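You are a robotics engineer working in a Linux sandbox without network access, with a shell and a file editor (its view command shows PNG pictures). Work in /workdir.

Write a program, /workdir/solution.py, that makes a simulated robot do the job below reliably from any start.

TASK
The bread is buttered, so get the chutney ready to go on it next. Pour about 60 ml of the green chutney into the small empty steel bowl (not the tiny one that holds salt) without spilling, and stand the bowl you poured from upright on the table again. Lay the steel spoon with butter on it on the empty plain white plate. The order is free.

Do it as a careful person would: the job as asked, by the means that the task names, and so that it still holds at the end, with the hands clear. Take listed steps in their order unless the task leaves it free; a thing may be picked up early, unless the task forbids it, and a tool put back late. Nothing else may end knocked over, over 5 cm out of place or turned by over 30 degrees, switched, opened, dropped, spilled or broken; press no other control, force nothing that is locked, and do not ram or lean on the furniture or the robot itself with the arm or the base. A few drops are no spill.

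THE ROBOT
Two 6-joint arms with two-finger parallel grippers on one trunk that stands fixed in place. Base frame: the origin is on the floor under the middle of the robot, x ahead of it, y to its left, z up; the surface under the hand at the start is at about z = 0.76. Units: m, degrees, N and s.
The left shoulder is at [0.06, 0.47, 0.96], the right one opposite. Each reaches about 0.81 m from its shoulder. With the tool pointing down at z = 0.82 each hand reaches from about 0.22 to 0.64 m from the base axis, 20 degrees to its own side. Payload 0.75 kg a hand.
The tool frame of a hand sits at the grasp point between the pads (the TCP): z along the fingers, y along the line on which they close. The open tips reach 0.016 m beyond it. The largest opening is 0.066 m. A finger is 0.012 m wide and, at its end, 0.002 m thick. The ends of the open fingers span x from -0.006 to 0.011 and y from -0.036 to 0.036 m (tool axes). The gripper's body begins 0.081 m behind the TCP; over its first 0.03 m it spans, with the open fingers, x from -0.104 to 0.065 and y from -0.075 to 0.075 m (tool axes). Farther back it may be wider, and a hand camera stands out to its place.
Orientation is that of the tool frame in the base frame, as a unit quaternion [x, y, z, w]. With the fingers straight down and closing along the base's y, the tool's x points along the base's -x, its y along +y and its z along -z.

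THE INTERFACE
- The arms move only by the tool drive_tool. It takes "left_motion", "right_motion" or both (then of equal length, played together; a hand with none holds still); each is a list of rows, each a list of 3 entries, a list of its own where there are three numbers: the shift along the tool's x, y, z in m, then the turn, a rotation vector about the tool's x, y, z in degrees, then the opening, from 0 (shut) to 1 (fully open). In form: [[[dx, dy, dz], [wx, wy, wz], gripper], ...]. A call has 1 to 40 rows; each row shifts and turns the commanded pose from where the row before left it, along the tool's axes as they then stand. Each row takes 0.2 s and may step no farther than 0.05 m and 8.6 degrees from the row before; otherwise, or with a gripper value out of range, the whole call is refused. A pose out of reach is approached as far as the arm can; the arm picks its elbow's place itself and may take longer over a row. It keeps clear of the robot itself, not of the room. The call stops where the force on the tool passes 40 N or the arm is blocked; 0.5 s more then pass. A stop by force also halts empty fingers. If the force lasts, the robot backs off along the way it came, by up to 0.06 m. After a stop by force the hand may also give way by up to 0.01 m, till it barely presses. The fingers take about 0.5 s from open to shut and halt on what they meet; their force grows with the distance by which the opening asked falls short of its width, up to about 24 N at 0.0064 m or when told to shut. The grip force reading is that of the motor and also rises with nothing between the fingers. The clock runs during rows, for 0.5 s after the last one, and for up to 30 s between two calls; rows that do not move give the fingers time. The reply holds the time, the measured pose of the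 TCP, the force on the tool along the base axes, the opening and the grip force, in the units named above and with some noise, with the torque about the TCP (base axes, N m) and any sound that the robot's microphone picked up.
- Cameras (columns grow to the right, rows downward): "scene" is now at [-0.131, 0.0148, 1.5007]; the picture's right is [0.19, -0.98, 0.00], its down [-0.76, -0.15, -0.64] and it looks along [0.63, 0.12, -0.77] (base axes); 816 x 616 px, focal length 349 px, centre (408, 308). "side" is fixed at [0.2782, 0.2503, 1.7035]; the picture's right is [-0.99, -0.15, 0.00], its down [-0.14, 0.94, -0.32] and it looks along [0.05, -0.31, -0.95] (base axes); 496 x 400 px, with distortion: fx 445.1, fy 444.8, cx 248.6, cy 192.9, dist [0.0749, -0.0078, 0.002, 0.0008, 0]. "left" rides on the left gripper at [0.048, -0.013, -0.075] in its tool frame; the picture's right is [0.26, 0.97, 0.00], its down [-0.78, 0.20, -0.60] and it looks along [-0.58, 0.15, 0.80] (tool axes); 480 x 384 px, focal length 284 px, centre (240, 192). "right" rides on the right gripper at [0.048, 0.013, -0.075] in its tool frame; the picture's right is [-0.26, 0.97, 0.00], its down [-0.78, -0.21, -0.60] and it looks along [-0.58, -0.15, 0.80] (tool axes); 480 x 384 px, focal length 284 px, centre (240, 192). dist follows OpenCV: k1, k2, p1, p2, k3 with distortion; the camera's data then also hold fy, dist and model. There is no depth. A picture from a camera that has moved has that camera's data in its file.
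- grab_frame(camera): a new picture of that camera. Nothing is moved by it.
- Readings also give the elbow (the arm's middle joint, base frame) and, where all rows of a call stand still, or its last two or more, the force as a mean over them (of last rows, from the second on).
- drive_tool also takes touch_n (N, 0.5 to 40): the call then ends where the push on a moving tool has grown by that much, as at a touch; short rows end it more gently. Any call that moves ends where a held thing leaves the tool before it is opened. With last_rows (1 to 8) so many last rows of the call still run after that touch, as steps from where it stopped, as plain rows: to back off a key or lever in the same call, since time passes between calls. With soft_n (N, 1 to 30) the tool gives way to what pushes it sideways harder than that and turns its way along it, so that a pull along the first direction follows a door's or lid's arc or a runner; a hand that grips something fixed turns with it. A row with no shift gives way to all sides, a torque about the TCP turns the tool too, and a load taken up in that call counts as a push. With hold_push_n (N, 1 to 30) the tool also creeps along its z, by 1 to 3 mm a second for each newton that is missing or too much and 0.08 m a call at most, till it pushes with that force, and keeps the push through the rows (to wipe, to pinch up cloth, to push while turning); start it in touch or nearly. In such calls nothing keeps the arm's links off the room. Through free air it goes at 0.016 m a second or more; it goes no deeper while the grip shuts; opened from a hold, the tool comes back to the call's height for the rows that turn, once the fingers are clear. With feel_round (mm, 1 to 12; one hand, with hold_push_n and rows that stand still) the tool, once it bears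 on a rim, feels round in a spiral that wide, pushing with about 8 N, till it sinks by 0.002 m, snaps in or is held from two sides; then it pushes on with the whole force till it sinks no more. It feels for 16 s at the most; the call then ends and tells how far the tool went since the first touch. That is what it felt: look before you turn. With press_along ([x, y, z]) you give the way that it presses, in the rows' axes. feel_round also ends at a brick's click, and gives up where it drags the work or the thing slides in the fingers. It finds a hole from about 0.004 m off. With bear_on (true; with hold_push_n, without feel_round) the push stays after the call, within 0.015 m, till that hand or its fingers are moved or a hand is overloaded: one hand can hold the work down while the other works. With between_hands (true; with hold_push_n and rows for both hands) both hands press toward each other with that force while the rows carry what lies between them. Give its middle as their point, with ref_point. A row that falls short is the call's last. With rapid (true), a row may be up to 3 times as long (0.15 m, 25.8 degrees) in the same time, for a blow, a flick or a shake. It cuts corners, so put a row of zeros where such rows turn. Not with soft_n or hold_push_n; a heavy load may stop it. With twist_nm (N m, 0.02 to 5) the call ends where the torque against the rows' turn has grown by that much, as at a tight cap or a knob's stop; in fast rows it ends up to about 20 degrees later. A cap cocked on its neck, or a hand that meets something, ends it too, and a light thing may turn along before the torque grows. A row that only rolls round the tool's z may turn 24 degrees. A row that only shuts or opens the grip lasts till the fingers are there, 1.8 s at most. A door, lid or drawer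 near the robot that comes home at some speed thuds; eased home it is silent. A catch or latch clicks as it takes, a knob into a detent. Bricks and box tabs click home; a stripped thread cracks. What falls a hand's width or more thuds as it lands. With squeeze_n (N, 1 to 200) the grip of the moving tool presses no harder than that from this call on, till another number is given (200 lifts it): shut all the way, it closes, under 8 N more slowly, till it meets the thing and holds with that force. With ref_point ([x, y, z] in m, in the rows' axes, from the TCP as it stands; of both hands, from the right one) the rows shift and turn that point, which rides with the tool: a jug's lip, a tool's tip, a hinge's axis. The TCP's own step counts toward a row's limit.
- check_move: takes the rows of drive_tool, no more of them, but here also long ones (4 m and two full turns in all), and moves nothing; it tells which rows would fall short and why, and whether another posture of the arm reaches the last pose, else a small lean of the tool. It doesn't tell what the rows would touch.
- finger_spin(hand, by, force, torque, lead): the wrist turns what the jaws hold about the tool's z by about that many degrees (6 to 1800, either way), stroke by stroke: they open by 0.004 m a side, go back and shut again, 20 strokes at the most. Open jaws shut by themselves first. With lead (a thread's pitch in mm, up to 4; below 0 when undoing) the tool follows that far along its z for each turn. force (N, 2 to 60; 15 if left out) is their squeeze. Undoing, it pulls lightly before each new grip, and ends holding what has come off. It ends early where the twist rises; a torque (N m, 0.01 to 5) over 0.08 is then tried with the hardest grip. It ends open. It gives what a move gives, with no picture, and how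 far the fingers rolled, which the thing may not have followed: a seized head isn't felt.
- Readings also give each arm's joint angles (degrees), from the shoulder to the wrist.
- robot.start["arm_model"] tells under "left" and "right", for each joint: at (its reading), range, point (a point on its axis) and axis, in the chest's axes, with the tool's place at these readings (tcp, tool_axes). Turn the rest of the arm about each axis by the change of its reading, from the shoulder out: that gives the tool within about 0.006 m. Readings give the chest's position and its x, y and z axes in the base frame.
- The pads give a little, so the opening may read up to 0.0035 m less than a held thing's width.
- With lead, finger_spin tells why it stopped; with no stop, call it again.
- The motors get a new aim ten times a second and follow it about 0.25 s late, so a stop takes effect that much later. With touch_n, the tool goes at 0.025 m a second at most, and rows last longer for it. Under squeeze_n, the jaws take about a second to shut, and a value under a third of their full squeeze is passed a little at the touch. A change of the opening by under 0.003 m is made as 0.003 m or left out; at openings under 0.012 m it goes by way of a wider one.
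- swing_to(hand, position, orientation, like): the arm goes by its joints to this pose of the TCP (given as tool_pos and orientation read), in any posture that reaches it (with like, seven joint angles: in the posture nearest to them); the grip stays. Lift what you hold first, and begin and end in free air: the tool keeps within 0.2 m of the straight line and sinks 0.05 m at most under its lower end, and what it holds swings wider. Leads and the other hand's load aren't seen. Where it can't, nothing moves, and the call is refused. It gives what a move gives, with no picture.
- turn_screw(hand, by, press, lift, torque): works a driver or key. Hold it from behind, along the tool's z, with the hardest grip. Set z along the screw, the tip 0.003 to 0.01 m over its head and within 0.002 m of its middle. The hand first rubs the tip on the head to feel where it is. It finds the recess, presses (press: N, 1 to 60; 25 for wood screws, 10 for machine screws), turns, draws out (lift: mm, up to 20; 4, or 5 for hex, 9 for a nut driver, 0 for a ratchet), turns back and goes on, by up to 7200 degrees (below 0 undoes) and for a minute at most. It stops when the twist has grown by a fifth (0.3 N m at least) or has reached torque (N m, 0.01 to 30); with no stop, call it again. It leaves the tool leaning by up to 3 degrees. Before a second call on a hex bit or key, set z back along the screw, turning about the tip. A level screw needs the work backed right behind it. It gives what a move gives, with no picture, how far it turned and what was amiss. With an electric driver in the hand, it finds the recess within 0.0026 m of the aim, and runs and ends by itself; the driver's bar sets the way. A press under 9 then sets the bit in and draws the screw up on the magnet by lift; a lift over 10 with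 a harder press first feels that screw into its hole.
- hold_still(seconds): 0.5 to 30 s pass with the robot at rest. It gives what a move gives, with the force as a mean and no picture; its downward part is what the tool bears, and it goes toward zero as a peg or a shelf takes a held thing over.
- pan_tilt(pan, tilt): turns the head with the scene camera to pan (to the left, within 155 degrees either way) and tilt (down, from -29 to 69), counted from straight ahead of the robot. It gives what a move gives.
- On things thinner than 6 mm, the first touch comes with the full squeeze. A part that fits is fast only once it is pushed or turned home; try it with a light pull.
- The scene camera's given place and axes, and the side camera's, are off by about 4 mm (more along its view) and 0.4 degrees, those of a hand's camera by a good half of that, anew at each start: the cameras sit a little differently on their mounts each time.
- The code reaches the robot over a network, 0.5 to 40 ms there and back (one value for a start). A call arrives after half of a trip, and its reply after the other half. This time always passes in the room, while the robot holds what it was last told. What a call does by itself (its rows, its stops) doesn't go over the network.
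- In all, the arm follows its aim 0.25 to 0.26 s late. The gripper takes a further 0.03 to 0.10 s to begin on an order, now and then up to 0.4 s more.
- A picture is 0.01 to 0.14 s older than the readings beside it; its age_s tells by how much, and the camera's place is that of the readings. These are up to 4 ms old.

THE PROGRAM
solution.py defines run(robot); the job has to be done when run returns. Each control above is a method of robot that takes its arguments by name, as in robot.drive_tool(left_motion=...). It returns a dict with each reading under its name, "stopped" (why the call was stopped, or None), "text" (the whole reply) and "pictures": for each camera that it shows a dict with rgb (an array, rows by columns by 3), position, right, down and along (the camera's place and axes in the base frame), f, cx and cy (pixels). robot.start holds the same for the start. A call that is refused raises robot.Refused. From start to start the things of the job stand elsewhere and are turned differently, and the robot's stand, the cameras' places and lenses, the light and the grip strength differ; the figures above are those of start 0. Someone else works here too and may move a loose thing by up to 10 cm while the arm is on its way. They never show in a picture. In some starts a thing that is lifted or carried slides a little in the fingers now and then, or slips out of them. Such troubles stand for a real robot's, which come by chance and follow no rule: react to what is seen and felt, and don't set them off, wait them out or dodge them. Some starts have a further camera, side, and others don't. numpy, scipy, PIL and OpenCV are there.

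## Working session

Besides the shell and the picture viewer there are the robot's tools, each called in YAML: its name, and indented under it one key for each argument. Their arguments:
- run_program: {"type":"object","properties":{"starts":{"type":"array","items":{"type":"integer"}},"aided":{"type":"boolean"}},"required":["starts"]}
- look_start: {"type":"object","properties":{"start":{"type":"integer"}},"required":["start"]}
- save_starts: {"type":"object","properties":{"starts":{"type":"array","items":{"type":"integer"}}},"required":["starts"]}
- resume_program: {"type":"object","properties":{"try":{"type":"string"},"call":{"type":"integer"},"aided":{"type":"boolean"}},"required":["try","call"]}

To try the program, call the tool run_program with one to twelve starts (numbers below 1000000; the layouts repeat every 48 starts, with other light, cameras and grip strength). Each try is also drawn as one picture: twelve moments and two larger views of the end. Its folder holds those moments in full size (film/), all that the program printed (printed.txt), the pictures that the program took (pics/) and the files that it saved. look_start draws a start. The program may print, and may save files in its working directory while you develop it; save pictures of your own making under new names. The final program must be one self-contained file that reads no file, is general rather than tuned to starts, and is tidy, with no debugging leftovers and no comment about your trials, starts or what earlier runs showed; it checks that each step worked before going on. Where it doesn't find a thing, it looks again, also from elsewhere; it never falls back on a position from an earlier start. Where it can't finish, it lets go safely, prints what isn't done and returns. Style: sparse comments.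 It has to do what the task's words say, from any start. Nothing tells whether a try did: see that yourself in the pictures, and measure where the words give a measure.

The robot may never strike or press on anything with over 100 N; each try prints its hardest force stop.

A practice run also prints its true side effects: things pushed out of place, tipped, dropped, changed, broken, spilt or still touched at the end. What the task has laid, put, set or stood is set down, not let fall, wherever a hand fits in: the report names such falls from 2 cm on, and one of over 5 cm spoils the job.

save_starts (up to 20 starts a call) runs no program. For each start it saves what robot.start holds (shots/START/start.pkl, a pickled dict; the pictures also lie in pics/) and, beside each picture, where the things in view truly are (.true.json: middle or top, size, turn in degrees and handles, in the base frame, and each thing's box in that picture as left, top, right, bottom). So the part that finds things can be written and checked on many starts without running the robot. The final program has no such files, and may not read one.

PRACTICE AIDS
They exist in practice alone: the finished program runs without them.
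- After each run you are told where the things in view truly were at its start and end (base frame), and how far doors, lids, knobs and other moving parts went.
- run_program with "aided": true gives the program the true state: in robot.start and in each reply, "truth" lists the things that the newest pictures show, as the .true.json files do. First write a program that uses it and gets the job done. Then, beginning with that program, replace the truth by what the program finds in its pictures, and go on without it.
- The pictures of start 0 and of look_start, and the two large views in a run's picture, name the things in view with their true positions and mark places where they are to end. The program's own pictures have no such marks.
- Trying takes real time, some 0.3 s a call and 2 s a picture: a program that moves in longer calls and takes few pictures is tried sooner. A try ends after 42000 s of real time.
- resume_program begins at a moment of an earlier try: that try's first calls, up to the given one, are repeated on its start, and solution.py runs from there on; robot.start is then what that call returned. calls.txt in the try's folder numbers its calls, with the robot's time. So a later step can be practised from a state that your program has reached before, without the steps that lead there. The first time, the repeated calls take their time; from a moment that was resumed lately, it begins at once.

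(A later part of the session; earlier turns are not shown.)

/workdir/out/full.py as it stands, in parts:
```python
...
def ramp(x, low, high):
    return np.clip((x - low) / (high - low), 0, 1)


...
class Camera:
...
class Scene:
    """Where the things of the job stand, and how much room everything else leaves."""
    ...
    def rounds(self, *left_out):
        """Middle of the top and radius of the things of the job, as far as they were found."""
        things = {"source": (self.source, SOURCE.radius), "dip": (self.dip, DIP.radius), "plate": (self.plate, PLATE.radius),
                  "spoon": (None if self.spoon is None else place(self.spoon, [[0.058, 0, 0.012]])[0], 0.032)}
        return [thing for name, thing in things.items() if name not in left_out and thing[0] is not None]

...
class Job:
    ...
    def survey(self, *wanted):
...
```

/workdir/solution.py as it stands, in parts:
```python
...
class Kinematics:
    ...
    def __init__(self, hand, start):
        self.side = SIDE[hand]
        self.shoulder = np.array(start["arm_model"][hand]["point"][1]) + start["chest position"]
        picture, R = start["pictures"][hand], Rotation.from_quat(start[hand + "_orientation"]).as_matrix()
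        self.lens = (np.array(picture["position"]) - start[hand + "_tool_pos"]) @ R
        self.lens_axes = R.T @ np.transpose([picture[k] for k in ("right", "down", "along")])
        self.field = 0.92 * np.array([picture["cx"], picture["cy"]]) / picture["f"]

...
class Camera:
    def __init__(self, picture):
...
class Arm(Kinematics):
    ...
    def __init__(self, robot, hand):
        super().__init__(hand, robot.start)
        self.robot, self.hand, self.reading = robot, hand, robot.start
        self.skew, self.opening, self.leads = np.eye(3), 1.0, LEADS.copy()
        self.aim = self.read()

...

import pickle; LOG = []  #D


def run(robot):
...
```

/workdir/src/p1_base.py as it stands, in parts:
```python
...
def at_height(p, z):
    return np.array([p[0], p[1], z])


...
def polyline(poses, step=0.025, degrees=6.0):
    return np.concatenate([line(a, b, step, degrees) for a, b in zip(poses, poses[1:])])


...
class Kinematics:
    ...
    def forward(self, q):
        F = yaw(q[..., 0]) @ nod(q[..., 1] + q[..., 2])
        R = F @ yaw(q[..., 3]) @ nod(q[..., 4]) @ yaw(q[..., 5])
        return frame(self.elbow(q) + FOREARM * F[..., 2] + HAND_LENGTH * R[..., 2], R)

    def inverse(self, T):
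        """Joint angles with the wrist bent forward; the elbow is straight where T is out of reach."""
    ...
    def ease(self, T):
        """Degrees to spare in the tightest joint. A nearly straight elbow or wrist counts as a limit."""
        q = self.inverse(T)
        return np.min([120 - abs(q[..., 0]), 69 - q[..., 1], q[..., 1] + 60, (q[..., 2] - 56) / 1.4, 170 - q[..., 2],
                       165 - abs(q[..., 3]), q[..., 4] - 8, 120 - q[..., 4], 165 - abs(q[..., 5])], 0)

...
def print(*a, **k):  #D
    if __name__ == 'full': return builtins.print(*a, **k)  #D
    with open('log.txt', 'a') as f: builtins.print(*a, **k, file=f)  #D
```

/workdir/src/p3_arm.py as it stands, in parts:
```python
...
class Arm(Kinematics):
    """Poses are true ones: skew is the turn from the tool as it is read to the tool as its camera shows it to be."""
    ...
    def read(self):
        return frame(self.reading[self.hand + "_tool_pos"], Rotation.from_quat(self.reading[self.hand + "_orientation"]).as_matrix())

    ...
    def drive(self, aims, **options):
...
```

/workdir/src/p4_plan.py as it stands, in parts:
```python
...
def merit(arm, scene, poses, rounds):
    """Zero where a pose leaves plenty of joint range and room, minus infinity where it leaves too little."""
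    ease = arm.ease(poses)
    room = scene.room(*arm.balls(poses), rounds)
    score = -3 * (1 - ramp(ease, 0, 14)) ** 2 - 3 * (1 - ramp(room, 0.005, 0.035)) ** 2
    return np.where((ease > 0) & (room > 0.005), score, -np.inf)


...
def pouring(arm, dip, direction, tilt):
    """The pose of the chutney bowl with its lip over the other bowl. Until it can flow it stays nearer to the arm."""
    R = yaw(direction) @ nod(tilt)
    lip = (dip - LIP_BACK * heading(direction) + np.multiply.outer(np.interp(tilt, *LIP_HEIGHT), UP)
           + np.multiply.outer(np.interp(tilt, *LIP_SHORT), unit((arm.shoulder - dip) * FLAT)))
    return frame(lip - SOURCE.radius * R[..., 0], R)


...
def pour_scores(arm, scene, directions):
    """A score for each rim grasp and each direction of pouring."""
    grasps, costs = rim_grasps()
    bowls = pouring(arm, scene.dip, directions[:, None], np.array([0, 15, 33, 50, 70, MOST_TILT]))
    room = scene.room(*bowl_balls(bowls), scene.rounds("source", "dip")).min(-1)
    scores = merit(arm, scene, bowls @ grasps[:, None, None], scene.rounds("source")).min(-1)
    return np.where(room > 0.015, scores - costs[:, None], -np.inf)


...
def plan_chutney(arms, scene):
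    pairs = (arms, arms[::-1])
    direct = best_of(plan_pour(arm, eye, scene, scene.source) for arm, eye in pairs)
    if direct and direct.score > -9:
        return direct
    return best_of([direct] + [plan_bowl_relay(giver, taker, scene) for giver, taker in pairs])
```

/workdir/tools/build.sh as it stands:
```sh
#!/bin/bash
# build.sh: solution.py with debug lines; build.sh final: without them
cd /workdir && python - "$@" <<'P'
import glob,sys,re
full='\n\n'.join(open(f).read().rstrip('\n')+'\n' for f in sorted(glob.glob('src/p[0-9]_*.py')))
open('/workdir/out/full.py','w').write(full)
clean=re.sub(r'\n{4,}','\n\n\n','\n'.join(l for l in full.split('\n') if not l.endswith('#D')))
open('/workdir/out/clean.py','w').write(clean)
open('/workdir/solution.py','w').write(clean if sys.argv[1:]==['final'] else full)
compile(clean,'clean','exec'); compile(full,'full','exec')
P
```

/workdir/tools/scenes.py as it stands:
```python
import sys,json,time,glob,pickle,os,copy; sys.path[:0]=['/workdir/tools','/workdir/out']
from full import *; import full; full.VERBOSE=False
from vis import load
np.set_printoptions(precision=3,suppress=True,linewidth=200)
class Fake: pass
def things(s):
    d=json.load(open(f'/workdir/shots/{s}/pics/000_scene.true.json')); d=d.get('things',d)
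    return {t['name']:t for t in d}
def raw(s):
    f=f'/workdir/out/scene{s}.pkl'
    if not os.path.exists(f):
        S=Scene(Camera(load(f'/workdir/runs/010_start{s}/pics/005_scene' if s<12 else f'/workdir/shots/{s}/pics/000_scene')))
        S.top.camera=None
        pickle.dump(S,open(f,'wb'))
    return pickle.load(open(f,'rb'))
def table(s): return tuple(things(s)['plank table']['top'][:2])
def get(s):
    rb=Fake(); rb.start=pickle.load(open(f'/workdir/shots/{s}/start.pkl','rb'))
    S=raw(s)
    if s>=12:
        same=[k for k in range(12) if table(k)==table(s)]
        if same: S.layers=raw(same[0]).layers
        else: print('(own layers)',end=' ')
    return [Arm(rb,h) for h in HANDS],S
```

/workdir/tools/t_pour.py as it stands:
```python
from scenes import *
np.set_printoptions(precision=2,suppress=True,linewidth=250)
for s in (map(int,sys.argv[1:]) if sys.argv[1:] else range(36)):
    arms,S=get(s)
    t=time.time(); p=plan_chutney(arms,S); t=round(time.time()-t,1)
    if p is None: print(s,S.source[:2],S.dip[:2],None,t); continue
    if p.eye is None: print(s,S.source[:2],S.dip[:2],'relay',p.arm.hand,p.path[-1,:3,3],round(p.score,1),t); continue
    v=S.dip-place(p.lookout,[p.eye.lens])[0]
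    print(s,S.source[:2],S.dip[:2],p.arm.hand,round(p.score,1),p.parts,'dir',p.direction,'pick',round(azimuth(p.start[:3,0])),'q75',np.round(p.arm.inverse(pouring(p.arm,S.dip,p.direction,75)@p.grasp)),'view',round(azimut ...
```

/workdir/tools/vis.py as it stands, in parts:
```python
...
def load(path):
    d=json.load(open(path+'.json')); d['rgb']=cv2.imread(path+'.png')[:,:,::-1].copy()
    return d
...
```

```bash
cd /workdir && grep -n "" runs/017_start1/printed.txt | sed -n '20,75p' | cut -c1-230; sed -n '45,80p' runs/017_start1/calls.txt | cut -c1-260
```

```text
20:   t 30.8 right 19 miss [ 1.2 -1.2 -4.8] q [66. 56. 44.  2. 54. -5.] lead [-0.   0.6 -0.8 -0.2  0.2  0.4] F 27 w 0.0137
21:round 0.0993 0.39 [0.352 0.214 0.78 ]
22:   true steel butter spoon [0.337, 0.19, 0.83] tilt 7 yaw 72.0 [  1.4 -15.3 -48. ]
23:   t 32.2 right 4 miss [ 1.2 -1.8 -3. ] q [66. 59. 46.  2. 49. -5.] lead [-0.   0.2  0.7  0.4 -0.8  0.3] F 6 w 0.0137
24:   t 33.2 right 1 miss [-0.5 -0.7 -3.7] q [66. 59. 46.  2. 49. -5.] lead [-0.1 -2.   1.1  0.7 -1.2 -0.1] F 14 w 0.0137
25:   t 40.0 right 9 miss [ -1.1  -3.3 -13.5] q [66. 52. 51.  2. 50. -4.] lead [-0.4 -2.9  1.   0.3 -0.2 -0.1] F 19 w 0.0326
26:   t 46.5 right 30 miss [-2.1  2.4 -4.1] q [ -0. -26. 113.   1.  89.  -0.] lead [-0.1 -0.7 -0.4 -0.8  1.   0.3] F 13 w 0.0658
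27:round 0.0495 0.89 [ 0.458 -0.174  0.804]
28:round 0.0388 0.82 [0.6   0.028 0.796]
29:round 0.0993 0.52 [0.36  0.214 0.78 ]
30:spoon score 0.83 [0.338 0.194 0.769] 70
31:spoon score 0.87 [0.331 0.195 0.778] 72.0
32:   true steel butter spoon [0.336, 0.197, 0.777] tilt 2 yaw 71.0 [-5. -2.  1.]
33:   true side plate [0.36, 0.215, 0.77] tilt 0 yaw -90.0 [ 0. -1. 10.]
34:round 0.0495 0.89 [ 0.458 -0.174  0.804]
35:round 0.0388 0.83 [0.6   0.028 0.796]
36:round 0.0993 0.52 [0.36  0.214 0.78 ]
37:spoon score 0.83 [0.338 0.194 0.769] 70
38:spoon score 0.88 [0.331 0.195 0.778] 72.0
39:   true steel bowl of green chutney [0.464, -0.169, 0.782] tilt 0 yaw -2.0 [-6. -5. 22.]
40:   true small steel dip bowl [0.605, 0.033, 0.778] tilt 0 yaw 0.0 [-5. -5. 18.]
41:chutney plan right -8.9 dir 150 [-4.9 -1.9 -0.8 -1.4 60. ]
42:   t 60.1 left 29 miss [-3.5 -4.  -1.2] q [ -24.   19.  105.  -91.   22. -153.] lead [ 0.3  0.6 -0.7  0.4 -0.7 -0.7] F 13 w 0.066
43:   t 61.6 left 4 miss [-5.7 -8.9 -0.4] q [ -25.   23.  106. -105.   23. -138.] lead [ 0.6  0.5  0.5 -0.7 -0.   1. ] F 6 w 0.066
44:bowl left 0.0388 [0.6108 0.0428 0.7969] [0.0129 0.0352 0.9993] 0.98 expected [0.6   0.028 0.796]
45:   t 66.5 right 21 miss [5.9 2.1 5.8] q [ 19.  18. 120.  82.  24. -94.] lead [-0.2  0.4  0.2 -1.1 -0.7  0.7] F 6 w 0.0367
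46:bowl right 0.0495 [ 0.4758 -0.1732  0.8154] [ 0.0211 -0.0826  0.9964] 0.68 expected [ 0.458 -0.174  0.804]
47:   true steel bowl of green chutney [0.464, -0.169, 0.782] tilt 0 yaw -2.0 [12.8 -8.2  5.8]
48:   t 68.2 right 5 miss [-2.6  7.8  1.2] q [ 18.  27. 113.  86.  30. -97.] lead [-0.5  0.2 -0.5 -1.3  0.   1.2] F 11 w 0.0367
49:   t 69.1 right 2 miss [ 1.5  0.7 -1.6] q [ 18.  27. 113.  86.  29. -97.] lead [-0.6 -1.4  0.4 -1.3 -0.4  0.8] F 12 w 0.0367
50:bowl right 0.0495 [ 0.478  -0.176   0.8117] [-0.0062  0.0012  1.    ] 0.49 expected [ 0.4768 -0.1772  0.8098]
51:   true steel bowl of green chutney [0.464, -0.169, 0.782] tilt 0 yaw -2.0 [13.9 -6.9  7.9]
52:   t 70.9 right 5 miss [1.3 0.3 1. ] q [ 20.  32. 108.  90.  27. -99.] lead [-0.1  0.1 -0.3 -0.8 -0.5  0.5] F 12 w 0.0367
53:   resync [ 0.  -0.   0.  -0.1  0.   0.4]
54:   t 73.1 right 4 miss [-1.5 -2.6 -9.3] q [ 20.  30. 108.  84.  27. -93.] lead [-0.3 -2.5  0.3 -1.3  0.   1.2] F 19 w 0.0048
55:   true steel bowl of green chutney [0.465, -0.172, 0.792] tilt 3 yaw -5.0 [11.3 -6.6 10.6]
56:   t 78.9 right 26 miss [ 1.4 -4.9 -6.6] q [32. 55. 50. 17. 32. -4.] lead [ 0.2 -0.2 -0.6 -0.8  0.2  0.6] F 29 w 0.0048
57:   t 82.2 right 13 miss [-0.1  0.8 -6.5] q [ 39.  65.  33. -20.  30.  19.] lead [ 0.1 -1.   1.2 -0.6 -0.8  0.3] F 3 w 0.0048
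58:TILT 22 dip 0.9 [0.1 1.  0.6] held 0.36 [ 6.4 24.  -4.3] 24.0 turned 2.5
59:   true tilt 26 lip [  9.8 -13.5  49.1] seen lip [ 2.5 -9.4 45.5] wanted [-3.8 13.8 58.1]
60:   ML 0.0
61:the right arm was stopped: stopped in row 3 (right hand): the force on the tool passed its limit at 40 N (the readings are from after the stop); the commanded pose is now the measured one
62:the right arm was stopped: stopped in row 3 (right hand): the force on the tool passed its limit at 40 N (the readings are from after the stop); the commanded pose is now the measured one
63:the right arm was stopped: stopped in row 3 (right hand): the force on the tool passed its limit at 40 N (the readings are from after the stop); the commanded pose is now the measured one
64:   resync [ 0.   0.   0.   0.5  0.4 -0.5]
65:   t 94.2 right 9 miss [-1.7 -1.5  3.6] q [ 37.  49.  57. -19.  25.  19.] lead [-0.1 -2.  -0.6  1.3  1.  -1.2] F 25 w 0.0334
66:the right arm was stopped: stopped in row 3 (right hand): the force on the tool passed its limit at 40 N (the readings are from after the stop); the commanded pose is now the measured one
67:   resync [-0.3  0.   0.   0.1  0.   0. ]
68:   t 102.2 left 28 miss [-0.3  2.   1.7] q [  1. -25. 112.  -1.  90.   2.] lead [-0.6 -0.7  0.6  1.3 -0.1 -1. ] F 12 w 0.066
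69:   resync [ 0.2  0.7 -0.4  0.   0.7  0. ]
70:   t 110.3 right 37 miss [-5.1  3.6  1.5] q [ -1. -27. 113.   2.  89.  -2.] lead [ 0.5  1.2 -1.4 -1.   1.   0.9] F 5 w 0.066
71:round 0.0495 0.74 [ 0.662 -0.032  0.804]
72:round 0.0388 0.82 [0.586 0.058 0.796]
73:round 0.0993 0.52 [0.36  0.214 0.78 ]
74:spoon score 0.84 [0.336 0.192 0.769] 70
75:spoon score 0.88 [0.331 0.195 0.778] 72.0
45 91.0 s drive_tool
46 91.9 s drive_tool
47 94.2 s drive_tool
48 102.2 s drive_tool
49 110.3 s drive_tool
50 111.4 s pan_tilt
51 111.4 s grab_frame
52 118.3 s pan_tilt
53 118.3 s grab_frame
54 125.4 s pan_tilt
55 125.4 s grab_frame
56 132.5 s pan_tilt
57 132.5 s grab_frame
58 139.4 s pan_tilt
59 139.4 s grab_frame
```

```bash
cd /workdir && sed -n '28,45p' runs/017_start1/calls.txt | cut -c1-260; cd tools; python - <<'E'
from scenes import *
for s in (12,14,16,22,28,29,30,33): print(s,table(s))
E
cat > ../src/e12.py <<'E'
def run(robot):
    arm = Arm(robot, "right")
    arm.opening = 0
    def show(tag):
        r = arm.reading
        print(tag, r['time_s'], np.round(arm.inverse(arm.read()), 1), arm.read()[:3, 3], 'F', r['right_wrist_force'], 'lead', np.round(arm.inverse(arm.aim) - arm.inverse(arm.read()), 1), r['stopped'])
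    def go(aims, **o):
        try:
            arm.drive(polyline([arm.aim] + [arm.forward(a) for a in aims], 0.04, 6), **o)
        except Setback as s:
            print('   ', s)
    show('start')
    q0 = arm.inverse(arm.read())
    def home():
        q = arm.inverse(arm.read())
        go([q + s * (q0 + [0, 0.2, -0.8, 0, 0, 0] - q) for s in np.linspace(0.2, 1, 5)]); show('home')
    for el in (-1.0, 0, 0.8):
        q = arm.inverse(arm.read())
        go([q + [0, -k, el, 0, 0, 0] for k in (1, 2, 3, 4, 5, 6)]); show(f'shoulder only, elbow lead {el}')
        home()
    q = arm.inverse(arm.read())
    go([q + [0, -k - 2, 2 * k, 0, -k, 0] for k in (0, 1, 2, 3, 4, 5, 6, 7, 8)], soft_n=30); show('soft')
    home()
    q = arm.inverse(arm.read())
    go([q + [0, -k - 2, 2 * k, 0, -k, 0] for k in (0, 1, 2, 3, 4, 5, 6, 7, 8)]); show('plain')
    home()
    q = arm.inverse(arm.read())
    T = arm.forward(q + [0, -12, 20, 0, -8, 0])
    try:
        arm.reading = robot.swing_to(hand='right', position=T[:3, 3].tolist(), orientation=Rotation.from_matrix(T[:3, :3]).as_quat().tolist())
        print(arm.reading['text'][:300]); arm.aim = arm.read()
    except robot.Refused as e:
        print(e)
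    show('swing')
E
cd .. && python - <<'E'
s=''.join(open(f'src/{n}').read()+'\n\n' for n in ('p1_base.py','p2_sight.py','p3_arm.py','e12.py'))
open('solution.py','w').write(s)
E
```

```text
28 66.5 s drive_tool
29 66.5 s grab_frame
30 68.2 s drive_tool
31 69.1 s drive_tool
32 69.1 s grab_frame
33 70.9 s drive_tool
34 71.8 s drive_tool
35 73.1 s drive_tool
36 73.1 s grab_frame
37 78.9 s drive_tool
38 82.2 s drive_tool
39 83.3 s hold_still
40 83.3 s grab_frame
41 84.4 s drive_tool
42 85.5 s drive_tool
43 86.5 s drive_tool
44 87.6 s drive_tool
45 91.0 s drive_tool
12 (0.52, -0.05)
14 (0.52, -0.05)
16 (0.52, -0.1)
22 (0.52, 0.0)
28 (0.52, -0.05)
29 (0.52, 0.0)
30 (0.52, 0.0)
33 (0.52, -0.05)
```

```bash
cd /workdir && python - <<'E'
s=open('solution.py').read()
s=s.replace("        super().__init__(hand, robot.start)\n","        import pickle\n        super().__init__(hand, pickle.load(open('/workdir/shots/1/start.pkl','rb')))\n")
open('solution.py','w').write(s)
E
```

```text
(no output)
```

resume_program:
  try: "017_start1"
  call: 39
  aided: true

```text
start 1: the program ran to its end; ended at 100 s after 11 calls; force stops 5, the hardest at 40 N; side effects: chutney bowl is still touched; picture: runs/018_start1/film.png
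truly, at the start (base frame, m): steel bowl of green chutney middle [0.464, -0.169, 0.782], turned -2.0 degrees; small steel dip bowl middle [0.605, 0.033, 0.778], turned 0.0 degrees; plank table top [0.47, -0.05, 0.76], turned -90.0 degrees; steel butter spoon middle [0.303, -0.181, 0.766], turned 77.0 degrees; side plate middle [0.36, 0.215, 0.77], turned -90.0 degrees; butter-smeared bread slice middle [0.312, 0.017, 0.786]; bread slice middle [0.298, 0.012, 0.773]; speckled side plate middle [0.296, 0.01, 0.769], turned -90.0 degrees; tomato ketchup bottle flip lid middle [0.675, -0.3, 0.96], turned to -0.0 degrees (shut 0.0, open 150.0); tomato slice middle [0.358, 0.393, 0.774], turned -15.0 degrees; tiny steel salt bowl middle [0.652, -0.205, 0.774], turned -90.0 degrees; tomato ketchup bottle middle [0.675, -0.3, 0.858], turned -98.0 degrees; tomato slice middle [0.295, 0.41, 0.767], turned 33.0 degrees; tomato slice middle [0.364, 0.402, 0.767], turned -7.0 degrees; lunch box lid middle [0.53, -0.473, 0.827], turned to -0.0 degrees (shut 0.0, open 105.0)
truly, at the end (base frame, m): steel bowl of green chutney middle [0.614, 0.008, 0.821], turned -18.0 degrees; small steel dip bowl middle [0.601, 0.029, 0.781], turned -2.0 degrees; plank table top [0.47, -0.05, 0.76], turned -90.0 degrees; steel butter spoon middle [0.336, 0.197, 0.777], turned 71.0 degrees; side plate middle [0.36, 0.215, 0.77], turned -90.0 degrees; tiny steel salt bowl middle [0.652, -0.205, 0.774], turned -90.0 degrees; block of soft butter middle [0.635, 0.311, 0.777]; steel butter dish middle [0.635, 0.31, 0.767], turned -90.0 degrees; tomato ketchup bottle middle [0.675, -0.3, 0.858], turned -98.0 degrees; butter-smeared bread slice middle [0.312, 0.017, 0.786]; tomato ketchup bottle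 flip lid middle [0.675, -0.3, 0.96], turned to -0.0 degrees (shut 0.0, open 150.0); bread slice middle [0.298, 0.012, 0.773]; speckled side plate middle [0.296, 0.01, 0.769], turned -90.0 degrees; tomato slice middle [0.358, 0.393, 0.774], turned -15.0 degrees; tomato slice middle [0.364, 0.402, 0.767], turned -7.0 degrees; tomato slice middle [0.295, 0.41, 0.767], turned 33.0 degrees
truly, parts that move: tomato ketchup bottle flip lid turns from 0 (shut) to 150 (open) degrees: -0 at the start, -0 to -0 on the way, -0 at the end; lunch box lid turns from 0 (shut) to 105 (open) degrees: -0 at the start, -0 to -0 on the way, -0 at the end; sandwich press lid turns from 0 (shut) to 100 (open) degrees: -0 at the start, -0 to -0 on the way, -0 at the end; dial turns from 0 (shut) to 355 (open) degrees: 0 at the start, 0 to 0 on the way, 0 at the end
```

```bash
cd /workdir && cut -c1-330 runs/018_start1/log.txt
```

```text
start 83.3 [ 38.5  64.5  33.  -19.7  30.3  18.5] [ 0.6701 -0.0276  0.8788] F [-7.0, -7.3, 2.4] lead [0. 0. 0. 0. 0. 0.] None
    the right arm was stopped: stopped in row 6 (right hand): the force on the tool passed its limit at 40 N (the readings are from after the stop); the commanded pose is now the measured one
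shoulder only, elbow lead -1.0 85.0 [ 38.6  64.   31.4 -20.   31.   18.7] [ 0.6732 -0.026   0.8976] F [-20.6, -17.1, -2.1] lead [0. 0. 0. 0. 0. 0.] stopped in row 6 (right hand): the force on the tool passed its limit at 40 N (the readings are from after the stop); the commanded pose is now the measured one
home 86.7 [ 38.5  64.   32.4 -19.5  29.9  18. ] [ 0.6719 -0.0252  0.8915] F [-7.5, -5.9, 2.3] lead [-0.   0.8 -0.2 -0.2  0.3  0.5] None
    the right arm was stopped: stopped in row 6 (right hand): the force on the tool passed its limit at 40 N (the readings are from after the stop); the commanded pose is now the measured one
shoulder only, elbow lead 0 88.9 [ 38.5  59.8  33.2 -19.5  29.9  17.6] [ 0.6735 -0.0248  0.9409] F [-17.6, -16.2, -3.7] lead [0. 0. 0. 0. 0. 0.] stopped in row 6 (right hand): the force on the tool passed its limit at 40 N (the readings are from after the stop); the commanded pose is now the measured one
home 90.4 [ 38.5  64.3  32.2 -19.7  30.   18.8] [ 0.6723 -0.0257  0.8892] F [-16.0, -14.8, 2.0] lead [ 0.   0.5 -0.   0.1  0.2 -0.3] None
    the right arm was stopped: stopped in row 5 (right hand): the force on the tool passed its limit at 40 N (the readings are from after the stop); the commanded pose is now the measured one
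shoulder only, elbow lead 0.8 91.9 [ 38.5  63.7  33.3 -19.6  29.8  18.5] [ 0.6708 -0.0263  0.8892] F [-17.2, -15.3, -0.7] lead [0. 0. 0. 0. 0. 0.] stopped in row 5 (right hand): the force on the tool passed its limit at 40 N (the readings are from after the stop); the commanded pose is now the measured one
home 93.4 [ 38.6  64.4  32.3 -19.6  30.2  18.5] [ 0.6713 -0.0257  0.8857] F [-23.7, -19.7, 1.6] lead [-0.   0.3 -0.1 -0.   0.1  0. ] None
    the right arm was stopped: stopped in row 4 (right hand): the force on the tool passed its limit at 40 N (the readings are from after the stop); the commanded pose is now the measured one
soft 94.7 [ 38.5  63.4  35.  -19.5  29.1  18.2] [ 0.6682 -0.0276  0.8807] F [-16.2, -15.0, -0.9] lead [0. 0. 0. 0. 0. 0.] stopped in row 4 (right hand): the force on the tool passed its limit at 40 N (the readings are from after the stop); the commanded pose is now the measured one
home 96.3 [ 38.5  64.8  31.6 -19.2  30.5  18.1] [ 0.6718 -0.0251  0.8861] F [-21.6, -18.1, 1.0] lead [-0.  -0.   0.6 -0.5 -0.2  0.4] None
    the right arm was stopped: stopped in row 4 (right hand): the force on the tool passed its limit at 40 N (the readings are from after the stop); the commanded pose is now the measured one
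plain 97.6 [ 38.5  63.8  33.4 -19.3  30.1  17.9] [ 0.6698 -0.0268  0.8857] F [-25.4, -22.4, 1.8] lead [0. 0. 0. 0. 0. 0.] stopped in row 4 (right hand): the force on the tool passed its limit at 40 N (the readings are from after the stop); the commanded pose is now the measured one
home 99.2 [ 38.5  64.5  32.8 -19.3  30.   18. ] [ 0.6706 -0.0265  0.8814] F [-23.4, -20.0, 2.5] lead [ 0.   0.3 -0.6 -0.3  0.3  0.5] None
time_s: 100.4
left_tool_pos: [0.5366, 0.1716, 0.911]
left_orientation: [0.846, 0.212, 0.211, 0.441]
left_wrist_force: [-0.6, 0.0, -1.4]
left_wrist_torque: [-0.12, 0.01, -0.04]
left_grip_width: 0.066
left_gripper_force: 0.0
left_joint angles: [24.4, 23.9, 0.0, 106.6, 105.1, 22.7, 137.9]
left_elbow: [
swing 100.4 [ 38.5  56.3  52.5 -19.9  22.7  18.5] [ 0.6384 -0.0436  0.852 ] F [23.8, 20.1, -8.8] lead [0. 0. 0. 0. 0. 0.] None
```

```bash
cd /workdir
cat > src/e13.py <<'E'
def run(robot):
    job = Job(robot)
    job.survey("source", "dip")
E
python - <<'E'
s=open('/workdir/out/full.py').read()+'\n\n'+open('/workdir/src/e13.py').read()
open('/workdir/solution.py','w').write(s)
E
```

```text
(no output)
```

run_program:
  starts: [14,16,30]
  aided: true

```text
start 14: the program ran to its end; ended at 11 s after 4 calls; force stops 0; side effects: none; picture: runs/019_start14/film.png
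truly, at the start (base frame, m): steel bowl of green chutney middle [0.495, -0.28, 0.782], turned 64.0 degrees; small steel dip bowl middle [0.615, 0.105, 0.778], turned -63.0 degrees; plank table top [0.52, -0.05, 0.76], turned -90.0 degrees; steel butter spoon middle [0.353, -0.181, 0.766], turned 77.0 degrees; side plate middle [0.381, 0.217, 0.77], turned -92.0 degrees; butter-smeared bread slice middle [0.362, 0.017, 0.786]; bread slice middle [0.348, 0.012, 0.773]; speckled side plate middle [0.346, 0.009, 0.769], turned -90.0 degrees; tomato slice middle [0.408, 0.393, 0.774], turned -15.0 degrees; tomato slice middle [0.345, 0.41, 0.767], turned 33.0 degrees; tomato slice middle [0.414, 0.402, 0.767], turned -7.0 degrees; tomato ketchup bottle flip lid middle [0.725, -0.3, 0.96], turned to -0.0 degrees (shut 0.0, open 150.0); tiny steel salt bowl middle [0.702, -0.205, 0.774], turned -90.0 degrees; steel plate of salad slices middle [0.39, 0.455, 0.769], turned -90.0 degrees; tomato slice middle [0.375, 0.463, 0.768], turned 171.0 degrees
truly, at the end (base frame, m): steel bowl of green chutney middle [0.495, -0.28, 0.782], turned 64.0 degrees; small steel dip bowl middle [0.615, 0.105, 0.778], turned -63.0 degrees; plank table top [0.52, -0.05, 0.76], turned -90.0 degrees; steel butter spoon middle [0.353, -0.181, 0.766], turned 77.0 degrees; side plate middle [0.381, 0.217, 0.77], turned -92.0 degrees; tomato slice middle [0.375, 0.463, 0.768], turned 171.0 degrees; cucumber slice middle [0.366, 0.516, 0.767], turned 151.0 degrees; tomato slice middle [0.345, 0.41, 0.767], turned 33.0 degrees; cucumber slice middle [0.408, 0.504, 0.771], turned 170.0 degrees; steel plate of salad slices middle [0.39, 0.455, 0.769], turned -90.0 degrees; tomato slice middle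 [0.408, 0.393, 0.774], turned -15.0 degrees; cucumber slice middle [0.414, 0.513, 0.766], turned -95.0 degrees; tomato slice middle [0.414, 0.402, 0.767], turned -7.0 degrees; cucumber slice middle [0.449, 0.478, 0.766], turned 156.0 degrees; boiled potato slice middle [0.416, 0.648, 0.768], turned 171.0 degrees; onion slice middle [0.333, 0.685, 0.766], turned 160.0 degrees
truly, parts that move: tomato ketchup bottle flip lid turns from 0 (shut) to 150 (open) degrees: -0 at the start, -0 to -0 on the way, -0 at the end

start 16: the program ran to its end; ended at 10 s after 4 calls; force stops 0; side effects: none; picture: runs/019_start16/film.png
truly, at the start (base frame, m): steel bowl of green chutney middle [0.549, -0.244, 0.782], turned 87.0 degrees; small steel dip bowl middle [0.582, 0.004, 0.778], turned 141.0 degrees; plank table top [0.52, -0.1, 0.76], turned -90.0 degrees; steel butter spoon middle [0.353, -0.231, 0.766], turned 77.0 degrees; side plate middle [0.41, 0.165, 0.77], turned -90.0 degrees; butter-smeared bread slice middle [0.362, -0.033, 0.786]; bread slice middle [0.348, -0.038, 0.773]; speckled side plate middle [0.346, -0.04, 0.769], turned -90.0 degrees; tomato slice middle [0.408, 0.343, 0.774], turned -15.0 degrees; tomato slice middle [0.345, 0.36, 0.767], turned 33.0 degrees; tomato slice middle [0.414, 0.352, 0.767], turned -7.0 degrees; tomato ketchup bottle flip lid middle [0.725, -0.35, 0.96], turned to -0.0 degrees (shut 0.0, open 150.0); tiny steel salt bowl middle [0.702, -0.255, 0.774], turned -90.0 degrees; steel plate of salad slices middle [0.39, 0.405, 0.769], turned -90.0 degrees; tomato slice middle [0.375, 0.413, 0.768], turned 171.0 degrees; tomato ketchup bottle middle [0.725, -0.35, 0.858], turned -98.0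 degrees
truly, at the end (base frame, m): steel bowl of green chutney middle [0.549, -0.244, 0.782], turned 87.0 degrees; small steel dip bowl middle [0.582, 0.004, 0.778], turned 141.0 degrees; plank table top [0.52, -0.1, 0.76], turned -90.0 degrees; steel butter spoon middle [0.353, -0.231, 0.766], turned 77.0 degrees; side plate middle [0.41, 0.165, 0.77], turned -90.0 degrees; cucumber slice middle [0.366, 0.467, 0.767], turned 151.0 degrees; tomato slice middle [0.375, 0.413, 0.768], turned 171.0 degrees; cucumber slice middle [0.408, 0.454, 0.771], turned 170.0 degrees; cucumber slice middle [0.414, 0.463, 0.766], turned -95.0 degrees; tomato slice middle [0.345, 0.36, 0.767], turned 33.0 degrees; steel plate of salad slices middle [0.39, 0.405, 0.769], turned -90.0 degrees; tomato slice middle [0.408, 0.343, 0.774], turned -15.0 degrees; cucumber slice middle [0.449, 0.429, 0.766], turned 156.0 degrees; tomato slice middle [0.414, 0.352, 0.767], turned -7.0 degrees; onion slice middle [0.333, 0.635, 0.766], turned 160.0 degrees; boiled potato slice middle [0.416, 0.598, 0.768], turned 171.0 degrees
truly, parts that move: tomato ketchup bottle flip lid turns from 0 (shut) to 150 (open) degrees: -0 at the start, -0 to -0 on the way, -0 at the end

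start 30: the program ran to its end; ended at 11 s after 4 calls; force stops 0; side effects: none; picture: runs/019_start30/film.png
truly, at the start (base frame, m): steel bowl of green chutney middle [0.553, -0.122, 0.782], turned 159.0 degrees; small steel dip bowl middle [0.6, 0.085, 0.778], turned -95.0 degrees; plank table top [0.52, 0.0, 0.76], turned -90.0 degrees; steel butter spoon middle [0.353, -0.131, 0.766], turned 77.0 degrees; side plate middle [0.41, 0.265, 0.77], turned -90.0 degrees; butter-smeared bread slice middle [0.362, 0.067, 0.786]; bread slice middle [0.348, 0.062, 0.773]; speckled side plate middle [0.346, 0.06, 0.769], turned -90.0 degrees; tomato slice middle [0.408, 0.443, 0.774], turned -15.0 degrees; tomato slice middle [0.345, 0.46, 0.767], turned 33.0 degrees; tomato slice middle [0.414, 0.452, 0.767], turned -7.0 degrees
truly, at the end (base frame, m): steel bowl of green chutney middle [0.553, -0.122, 0.782], turned 159.0 degrees; small steel dip bowl middle [0.6, 0.085, 0.778], turned -95.0 degrees; plank table top [0.52, 0.0, 0.76], turned -90.0 degrees; steel butter spoon middle [0.353, -0.131, 0.766], turned 77.0 degrees; side plate middle [0.41, 0.265, 0.77], turned -90.0 degrees; tomato slice middle [0.345, 0.46, 0.767], turned 33.0 degrees; tomato slice middle [0.375, 0.513, 0.768], turned 171.0 degrees; tomato slice middle [0.408, 0.443, 0.774], turned -15.0 degrees; steel plate of salad slices middle [0.39, 0.505, 0.769], turned -90.0 degrees; tomato slice middle [0.414, 0.452, 0.767], turned -7.0 degrees; cucumber slice middle [0.366, 0.567, 0.767], turned 151.0 degrees; cucumber slice middle [0.408, 0.554, 0.771], turned 170.0 degrees; cucumber slice middle [0.414, 0.563, 0.766], turned -95.0 degrees; cucumber slice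 middle [0.449, 0.529, 0.766], turned 156.0 degrees; sandwich press lid middle [0.457, -0.695, 0.853], turned to -0.0 degrees (shut 0.0, open 100.0); lunch box lid middle [0.58, -0.423, 0.827], turned to -0.0 degrees (shut 0.0, open 105.0)
truly, parts that move: sandwich press lid turns from 0 (shut) to 100 (open) degrees: -0 at the start, -0 to -0 on the way, -0 at the end; lunch box lid turns from 0 (shut) to 105 (open) degrees: -0 at the start, -0 to -0 on the way, -0 at the end; sandwich press switch turns from -7 (shut) to 7 (open) degrees: -7 at the start, -7 to -7 on the way, -7 at the end
```

```bash
cd /workdir && ls runs/019_start14/pics | tail -4; python - <<'E'
p='tools/scenes.py'; s=open(p).read()
s=s.replace("""        S=Scene(Camera(load(f'/workdir/runs/010_start{s}/pics/005_scene' if s<12 else f'/workdir/shots/{s}/pics/000_scene')))""",
"""        S=Scene(Camera(load(f'/workdir/runs/010_start{s}/pics/005_scene' if s<12 else sorted(glob.glob(f'/workdir/runs/019_start{s}/pics/*scene.png'))[-1][:-4] if s in (14,16,30) else f'/workdir/shots/{s}/pics/000_scene')))""")
s=s.replace("same=[k for k in range(12) if","same=[k for k in [*range(12),14,16,30] if")
open(p,'w').write(s)
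p='src/p1_base.py'; s=open(p).read()
s=s.replace("(q[..., 2] - 56) / 1.4,","(q[..., 2] - 42) / 2,")
open(p,'w').write(s)
p='src/p4_plan.py'; s=open(p).read()
s=s.replace("""    scores = merit(arm, scene, bowls @ grasps[:, None, None], scene.rounds("source")).min(-1)
    return np.where(room > 0.015, scores - costs[:, None], -np.inf)""","""    poses = bowls @ grasps[:, None, None]
    scores = (merit(arm, scene, poses, scene.rounds("source")) - 8 * (1 - ramp(arm.inverse(poses)[..., 2], 42, 68)) ** 2).min(-1)
    return np.where(room > 0.015, scores - costs[:, None], -np.inf)""")
open(p,'w').write(s)
p='tools/t_pour.py'; s=open(p).read()
s=s.replace("'q75',np.round(p.arm.inverse(pouring(p.arm,S.dip,p.direction,75)@p.grasp))","'el',round(p.arm.inverse(pouring(p.arm,S.dip,p.direction,np.arange(0,89,4))@p.grasp)[:,2].min())")
s=s.replace("    if p.eye is None: print(s,S.source[:2],S.dip[:2],'relay',p.arm.hand,p.path[-1,:3,3],round(p.score,1),t); continue",
"""    if p.eye is None:
        print(s,S.source[:2],'relay',p.arm.hand,p.path[-1,:2,3],round(p.score,1),t,'THEN',end=' ')
        S.source=at_height(p.path[-1,:3,3],S.source[2]); p=plan_chutney(arms,S)
        if p is None or p.eye is None: print('BAD',p and p.path[-1,:3,3]); continue""")
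open(p,'w').write(s)
E
rm out/scene14.pkl out/scene16.pkl out/scene30.pkl; bash tools/build.sh; cd tools; python t_pour.py | cut -c1-200
```

```text
000_side.json
000_side.png
005_scene.json
005_scene.png
0 [ 0.48 -0.19] [0.55 0.  ] right -4.6 [-2.1 -0.8 -0.3 -1.4 35. ] dir 165 pick 165 el 62 view -60 35 0.24 0.8
1 [ 0.46 -0.17] relay right [ 0.48 -0.02] -9.2 7.7 THEN 1 [ 0.48 -0.02] [0.6  0.03] left -6.1 [-2.6 -1.3 -0.8 -1.4 49. ] dir 195 pick -165 el 58 view 75 33 0.29 7.7
2 [ 0.44 -0.17] [ 0.58 -0.01] right -5.7 [-2.9 -1.  -0.3 -1.4 36. ] dir 165 pick 135 el 59 view -60 35 0.24 0.7
3 [ 0.49 -0.25] [ 0.49 -0.01] right -3.6 [-1.  -0.9 -0.3 -1.4 11. ] dir 180 pick 135 el 71 view -60 35 0.24 1.4
4 [ 0.42 -0.15] [0.54 0.01] right -4.5 [-2.  -0.9 -0.3 -1.4 35. ] dir 165 pick 180 el 63 view -60 35 0.24 1.4
5 [ 0.53 -0.27] [ 0.6  -0.01] right -8.6 [-5.2 -1.8 -0.3 -1.4 61. ] dir 165 pick 105 el 59 view -60 35 0.24 0.6
6 [ 0.45 -0.21] [ 0.49 -0.08] right -2.7 [-0.4 -0.7 -0.3 -1.4 11. ] dir 180 pick 180 el 82 view -60 35 0.24 1.3
7 [ 0.47 -0.3 ] [ 0.56 -0.14] right -2.4 [-0.  -0.5 -0.8 -1.1 13. ] dir 135 pick 135 el 71 view -75 33 0.29 0.8
8 [ 0.51 -0.27] [0.51 0.  ] right -4.2 [-1.5 -0.9 -0.3 -1.4 11. ] dir 165 pick 135 el 65 view -75 35 0.24 1.1
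9 [ 0.48 -0.27] [ 0.48 -0.04] right -3.3 [-0.8 -0.8 -0.3 -1.4 10. ] dir 165 pick 150 el 79 view -75 35 0.24 1.5
10 [ 0.5  -0.32] [ 0.54 -0.06] right -3.8 [-1.1 -1.  -0.3 -1.4 11. ] dir 180 pick 120 el 66 view -60 35 0.24 1.3
11 [ 0.46 -0.28] [0.56 0.03] right -9.3 [-4.9 -2.2 -0.8 -1.4 60. ] dir 150 pick 90 el 59 view -90 33 0.29 6.5
12 [ 0.5  -0.18] [0.59 0.01] right -7.7 [-5.1 -0.9 -0.3 -1.4 61. ] dir 165 pick 180 el 56 view -60 35 0.24 0.5
13 [ 0.47 -0.26] [ 0.52 -0.02] right -3.4 [-0.8 -0.9 -0.3 -1.4 10. ] dir 165 pick 165 el 64 view -75 35 0.24 1.1
14 [ 0.48 -0.29] relay right [ 0.5 -0. ] -10.0 3.4 THEN 14 [ 0.5 -0. ] [0.61 0.09] left -5.1 [-1.5 -1.4 -0.8 -1.4 48. ] dir 210 pick -150 el 69 view 90 33 0.29 3.4
15 [ 0.53 -0.14] [0.53 0.  ] right -3.7 [-1.5 -0.5 -0.3 -1.4 35. ] dir 165 pick 165 el 67 view -60 35 0.24 0.7
16 [ 0.55 -0.24] [0.58 0.  ] right -6.8 [-3.9 -0.8 -0.8 -1.4 60. ] dir 150 pick 165 el 61 view -90 33 0.29 0.5
17 [ 0.43 -0.24] [0.46 0.02] right -3.2 [-0.7 -0.8 -0.3 -1.4 10. ] dir 165 pick 165 el 69 view -75 35 0.24 1.2
18 [ 0.46 -0.15] relay right [ 0.48 -0.  ] -6.6 5.3 THEN 18 [ 0.48 -0.  ] [0.54 0.13] left -4.5 [-0.7 -1.6 -0.8 -1.4 23. ] dir 225 pick -135 el 79 view 105 33 0.29 5.3
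19 [ 0.53 -0.22] [0.54 0.03] right -6.2 [-3.3 -1.1 -0.4 -1.4 60. ] dir 150 pick 165 el 66 view -75 35 0.24 0.8
20 [ 0.44 -0.27] relay right [ 0.48 -0.04] -8.4 6.9 THEN 20 [ 0.48 -0.04] [0.57 0.07] left -5.2 [-1.5 -1.5 -0.8 -1.4 48. ] dir 210 pick -150 el 77 view 90 33 0.29 6.9
21 [ 0.49 -0.14] [0.52 0.06] right -6.7 [-3.9 -1.2 -0.3 -1.4 60. ] dir 150 pick 165 el 62 view -75 35 0.24 1.1
22 [ 0.53 -0.22] [0.5  0.03] right -4.9 [-2.4 -0.8 -0.3 -1.4 35. ] dir 165 pick 120 el 69 view -75 35 0.24 1.1
23 [ 0.49 -0.15] relay right [ 0.48 -0.02] -7.5 7.4 THEN 23 [ 0.48 -0.02] [0.56 0.09] left -5.1 [-1.1 -1.7 -0.8 -1.5 23. ] dir 210 pick -150 el 70 view 90 33 0.29 7.4
24 [ 0.49 -0.21] [0.58 0.  ] right -6.4 [-3.7 -1.  -0.3 -1.4 61. ] dir 165 pick 180 el 63 view -60 35 0.24 0.6
25 [ 0.53 -0.19] relay right [ 0.48 -0.  ] -7.6 5.6 THEN 25 [ 0.48 -0.  ] [0.54 0.16] left -5.5 [-0.7 -1.6 -1.2 -1.9 26. ] dir 225 pick -120 el 73 view 105 40 0.35 5.6
26 [ 0.46 -0.07] [0.56 0.06] left -6.4 [-1.8 -1.7 -0.8 -2.  48. ] dir 210 pick -150 el 77 view 90 33 0.29 1.3
27 [ 0.53 -0.24] [0.54 0.05] right -8.1 [-4.3 -2.1 -0.3 -1.4 60. ] dir 150 pick 105 el 61 view -75 35 0.24 0.8
28 [ 0.55 -0.27] [0.59 0.03] right -11.0 [-7.7 -1.6 -0.3 -1.4 61. ] dir 165 pick 105 el 53 view -60 35 0.24 3.3
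29 [ 0.53 -0.18] [0.58 0.01] right -6.7 [-4.3 -0.7 -0.3 -1.4 61. ] dir 165 pick -165 el 63 view -60 35 0.24 0.6
30 [ 0.56 -0.14] relay right [ 0.5  -0.02] -10.5 2.8 THEN 30 [ 0.5  -0.02] [0.61 0.07] left -5.5 [-1.8 -1.5 -0.8 -1.4 48. ] dir 210 pick -150 el 65 view 90 33 0.29 2.8
31 [ 0.43 -0.22] [0.54 0.05] right -8.4 [-4.8 -1.9 -0.3 -1.4 61. ] dir 165 pick 120 el 60 view -75 35 0.24 0.7
32 [ 0.46 -0.27] relay right [ 0.48 -0.  ] -6.7 5.3 THEN 32 [ 0.48 -0.  ] [0.54 0.13] left -4.6 [-0.7 -1.6 -0.8 -1.5 23. ] dir 225 pick -135 el 81 view 105 33 0.29 5.3
33 [ 0.56 -0.26] [ 0.59 -0.06] right -4.9 [-2.1 -0.6 -0.8 -1.4 35. ] dir 150 pick 105 el 69 view -90 33 0.29 1.0
34 [ 0.48 -0.13] relay right [ 0.48 -0.04] -8.6 7.8 THEN 34 [ 0.48 -0.04] [0.5 0.1] left -5.4 [-1.  -1.7 -1.3 -1.4 26. ] dir 225 pick -105 el 74 view 105 32 0.35 7.8
35 [ 0.42 -0.25] [ 0.46 -0.12] right -2.6 [-0.7 -0.2 -0.8 -0.8 39. ] dir 120 pick 105 el 73 view -90 33 0.29 1.2
```

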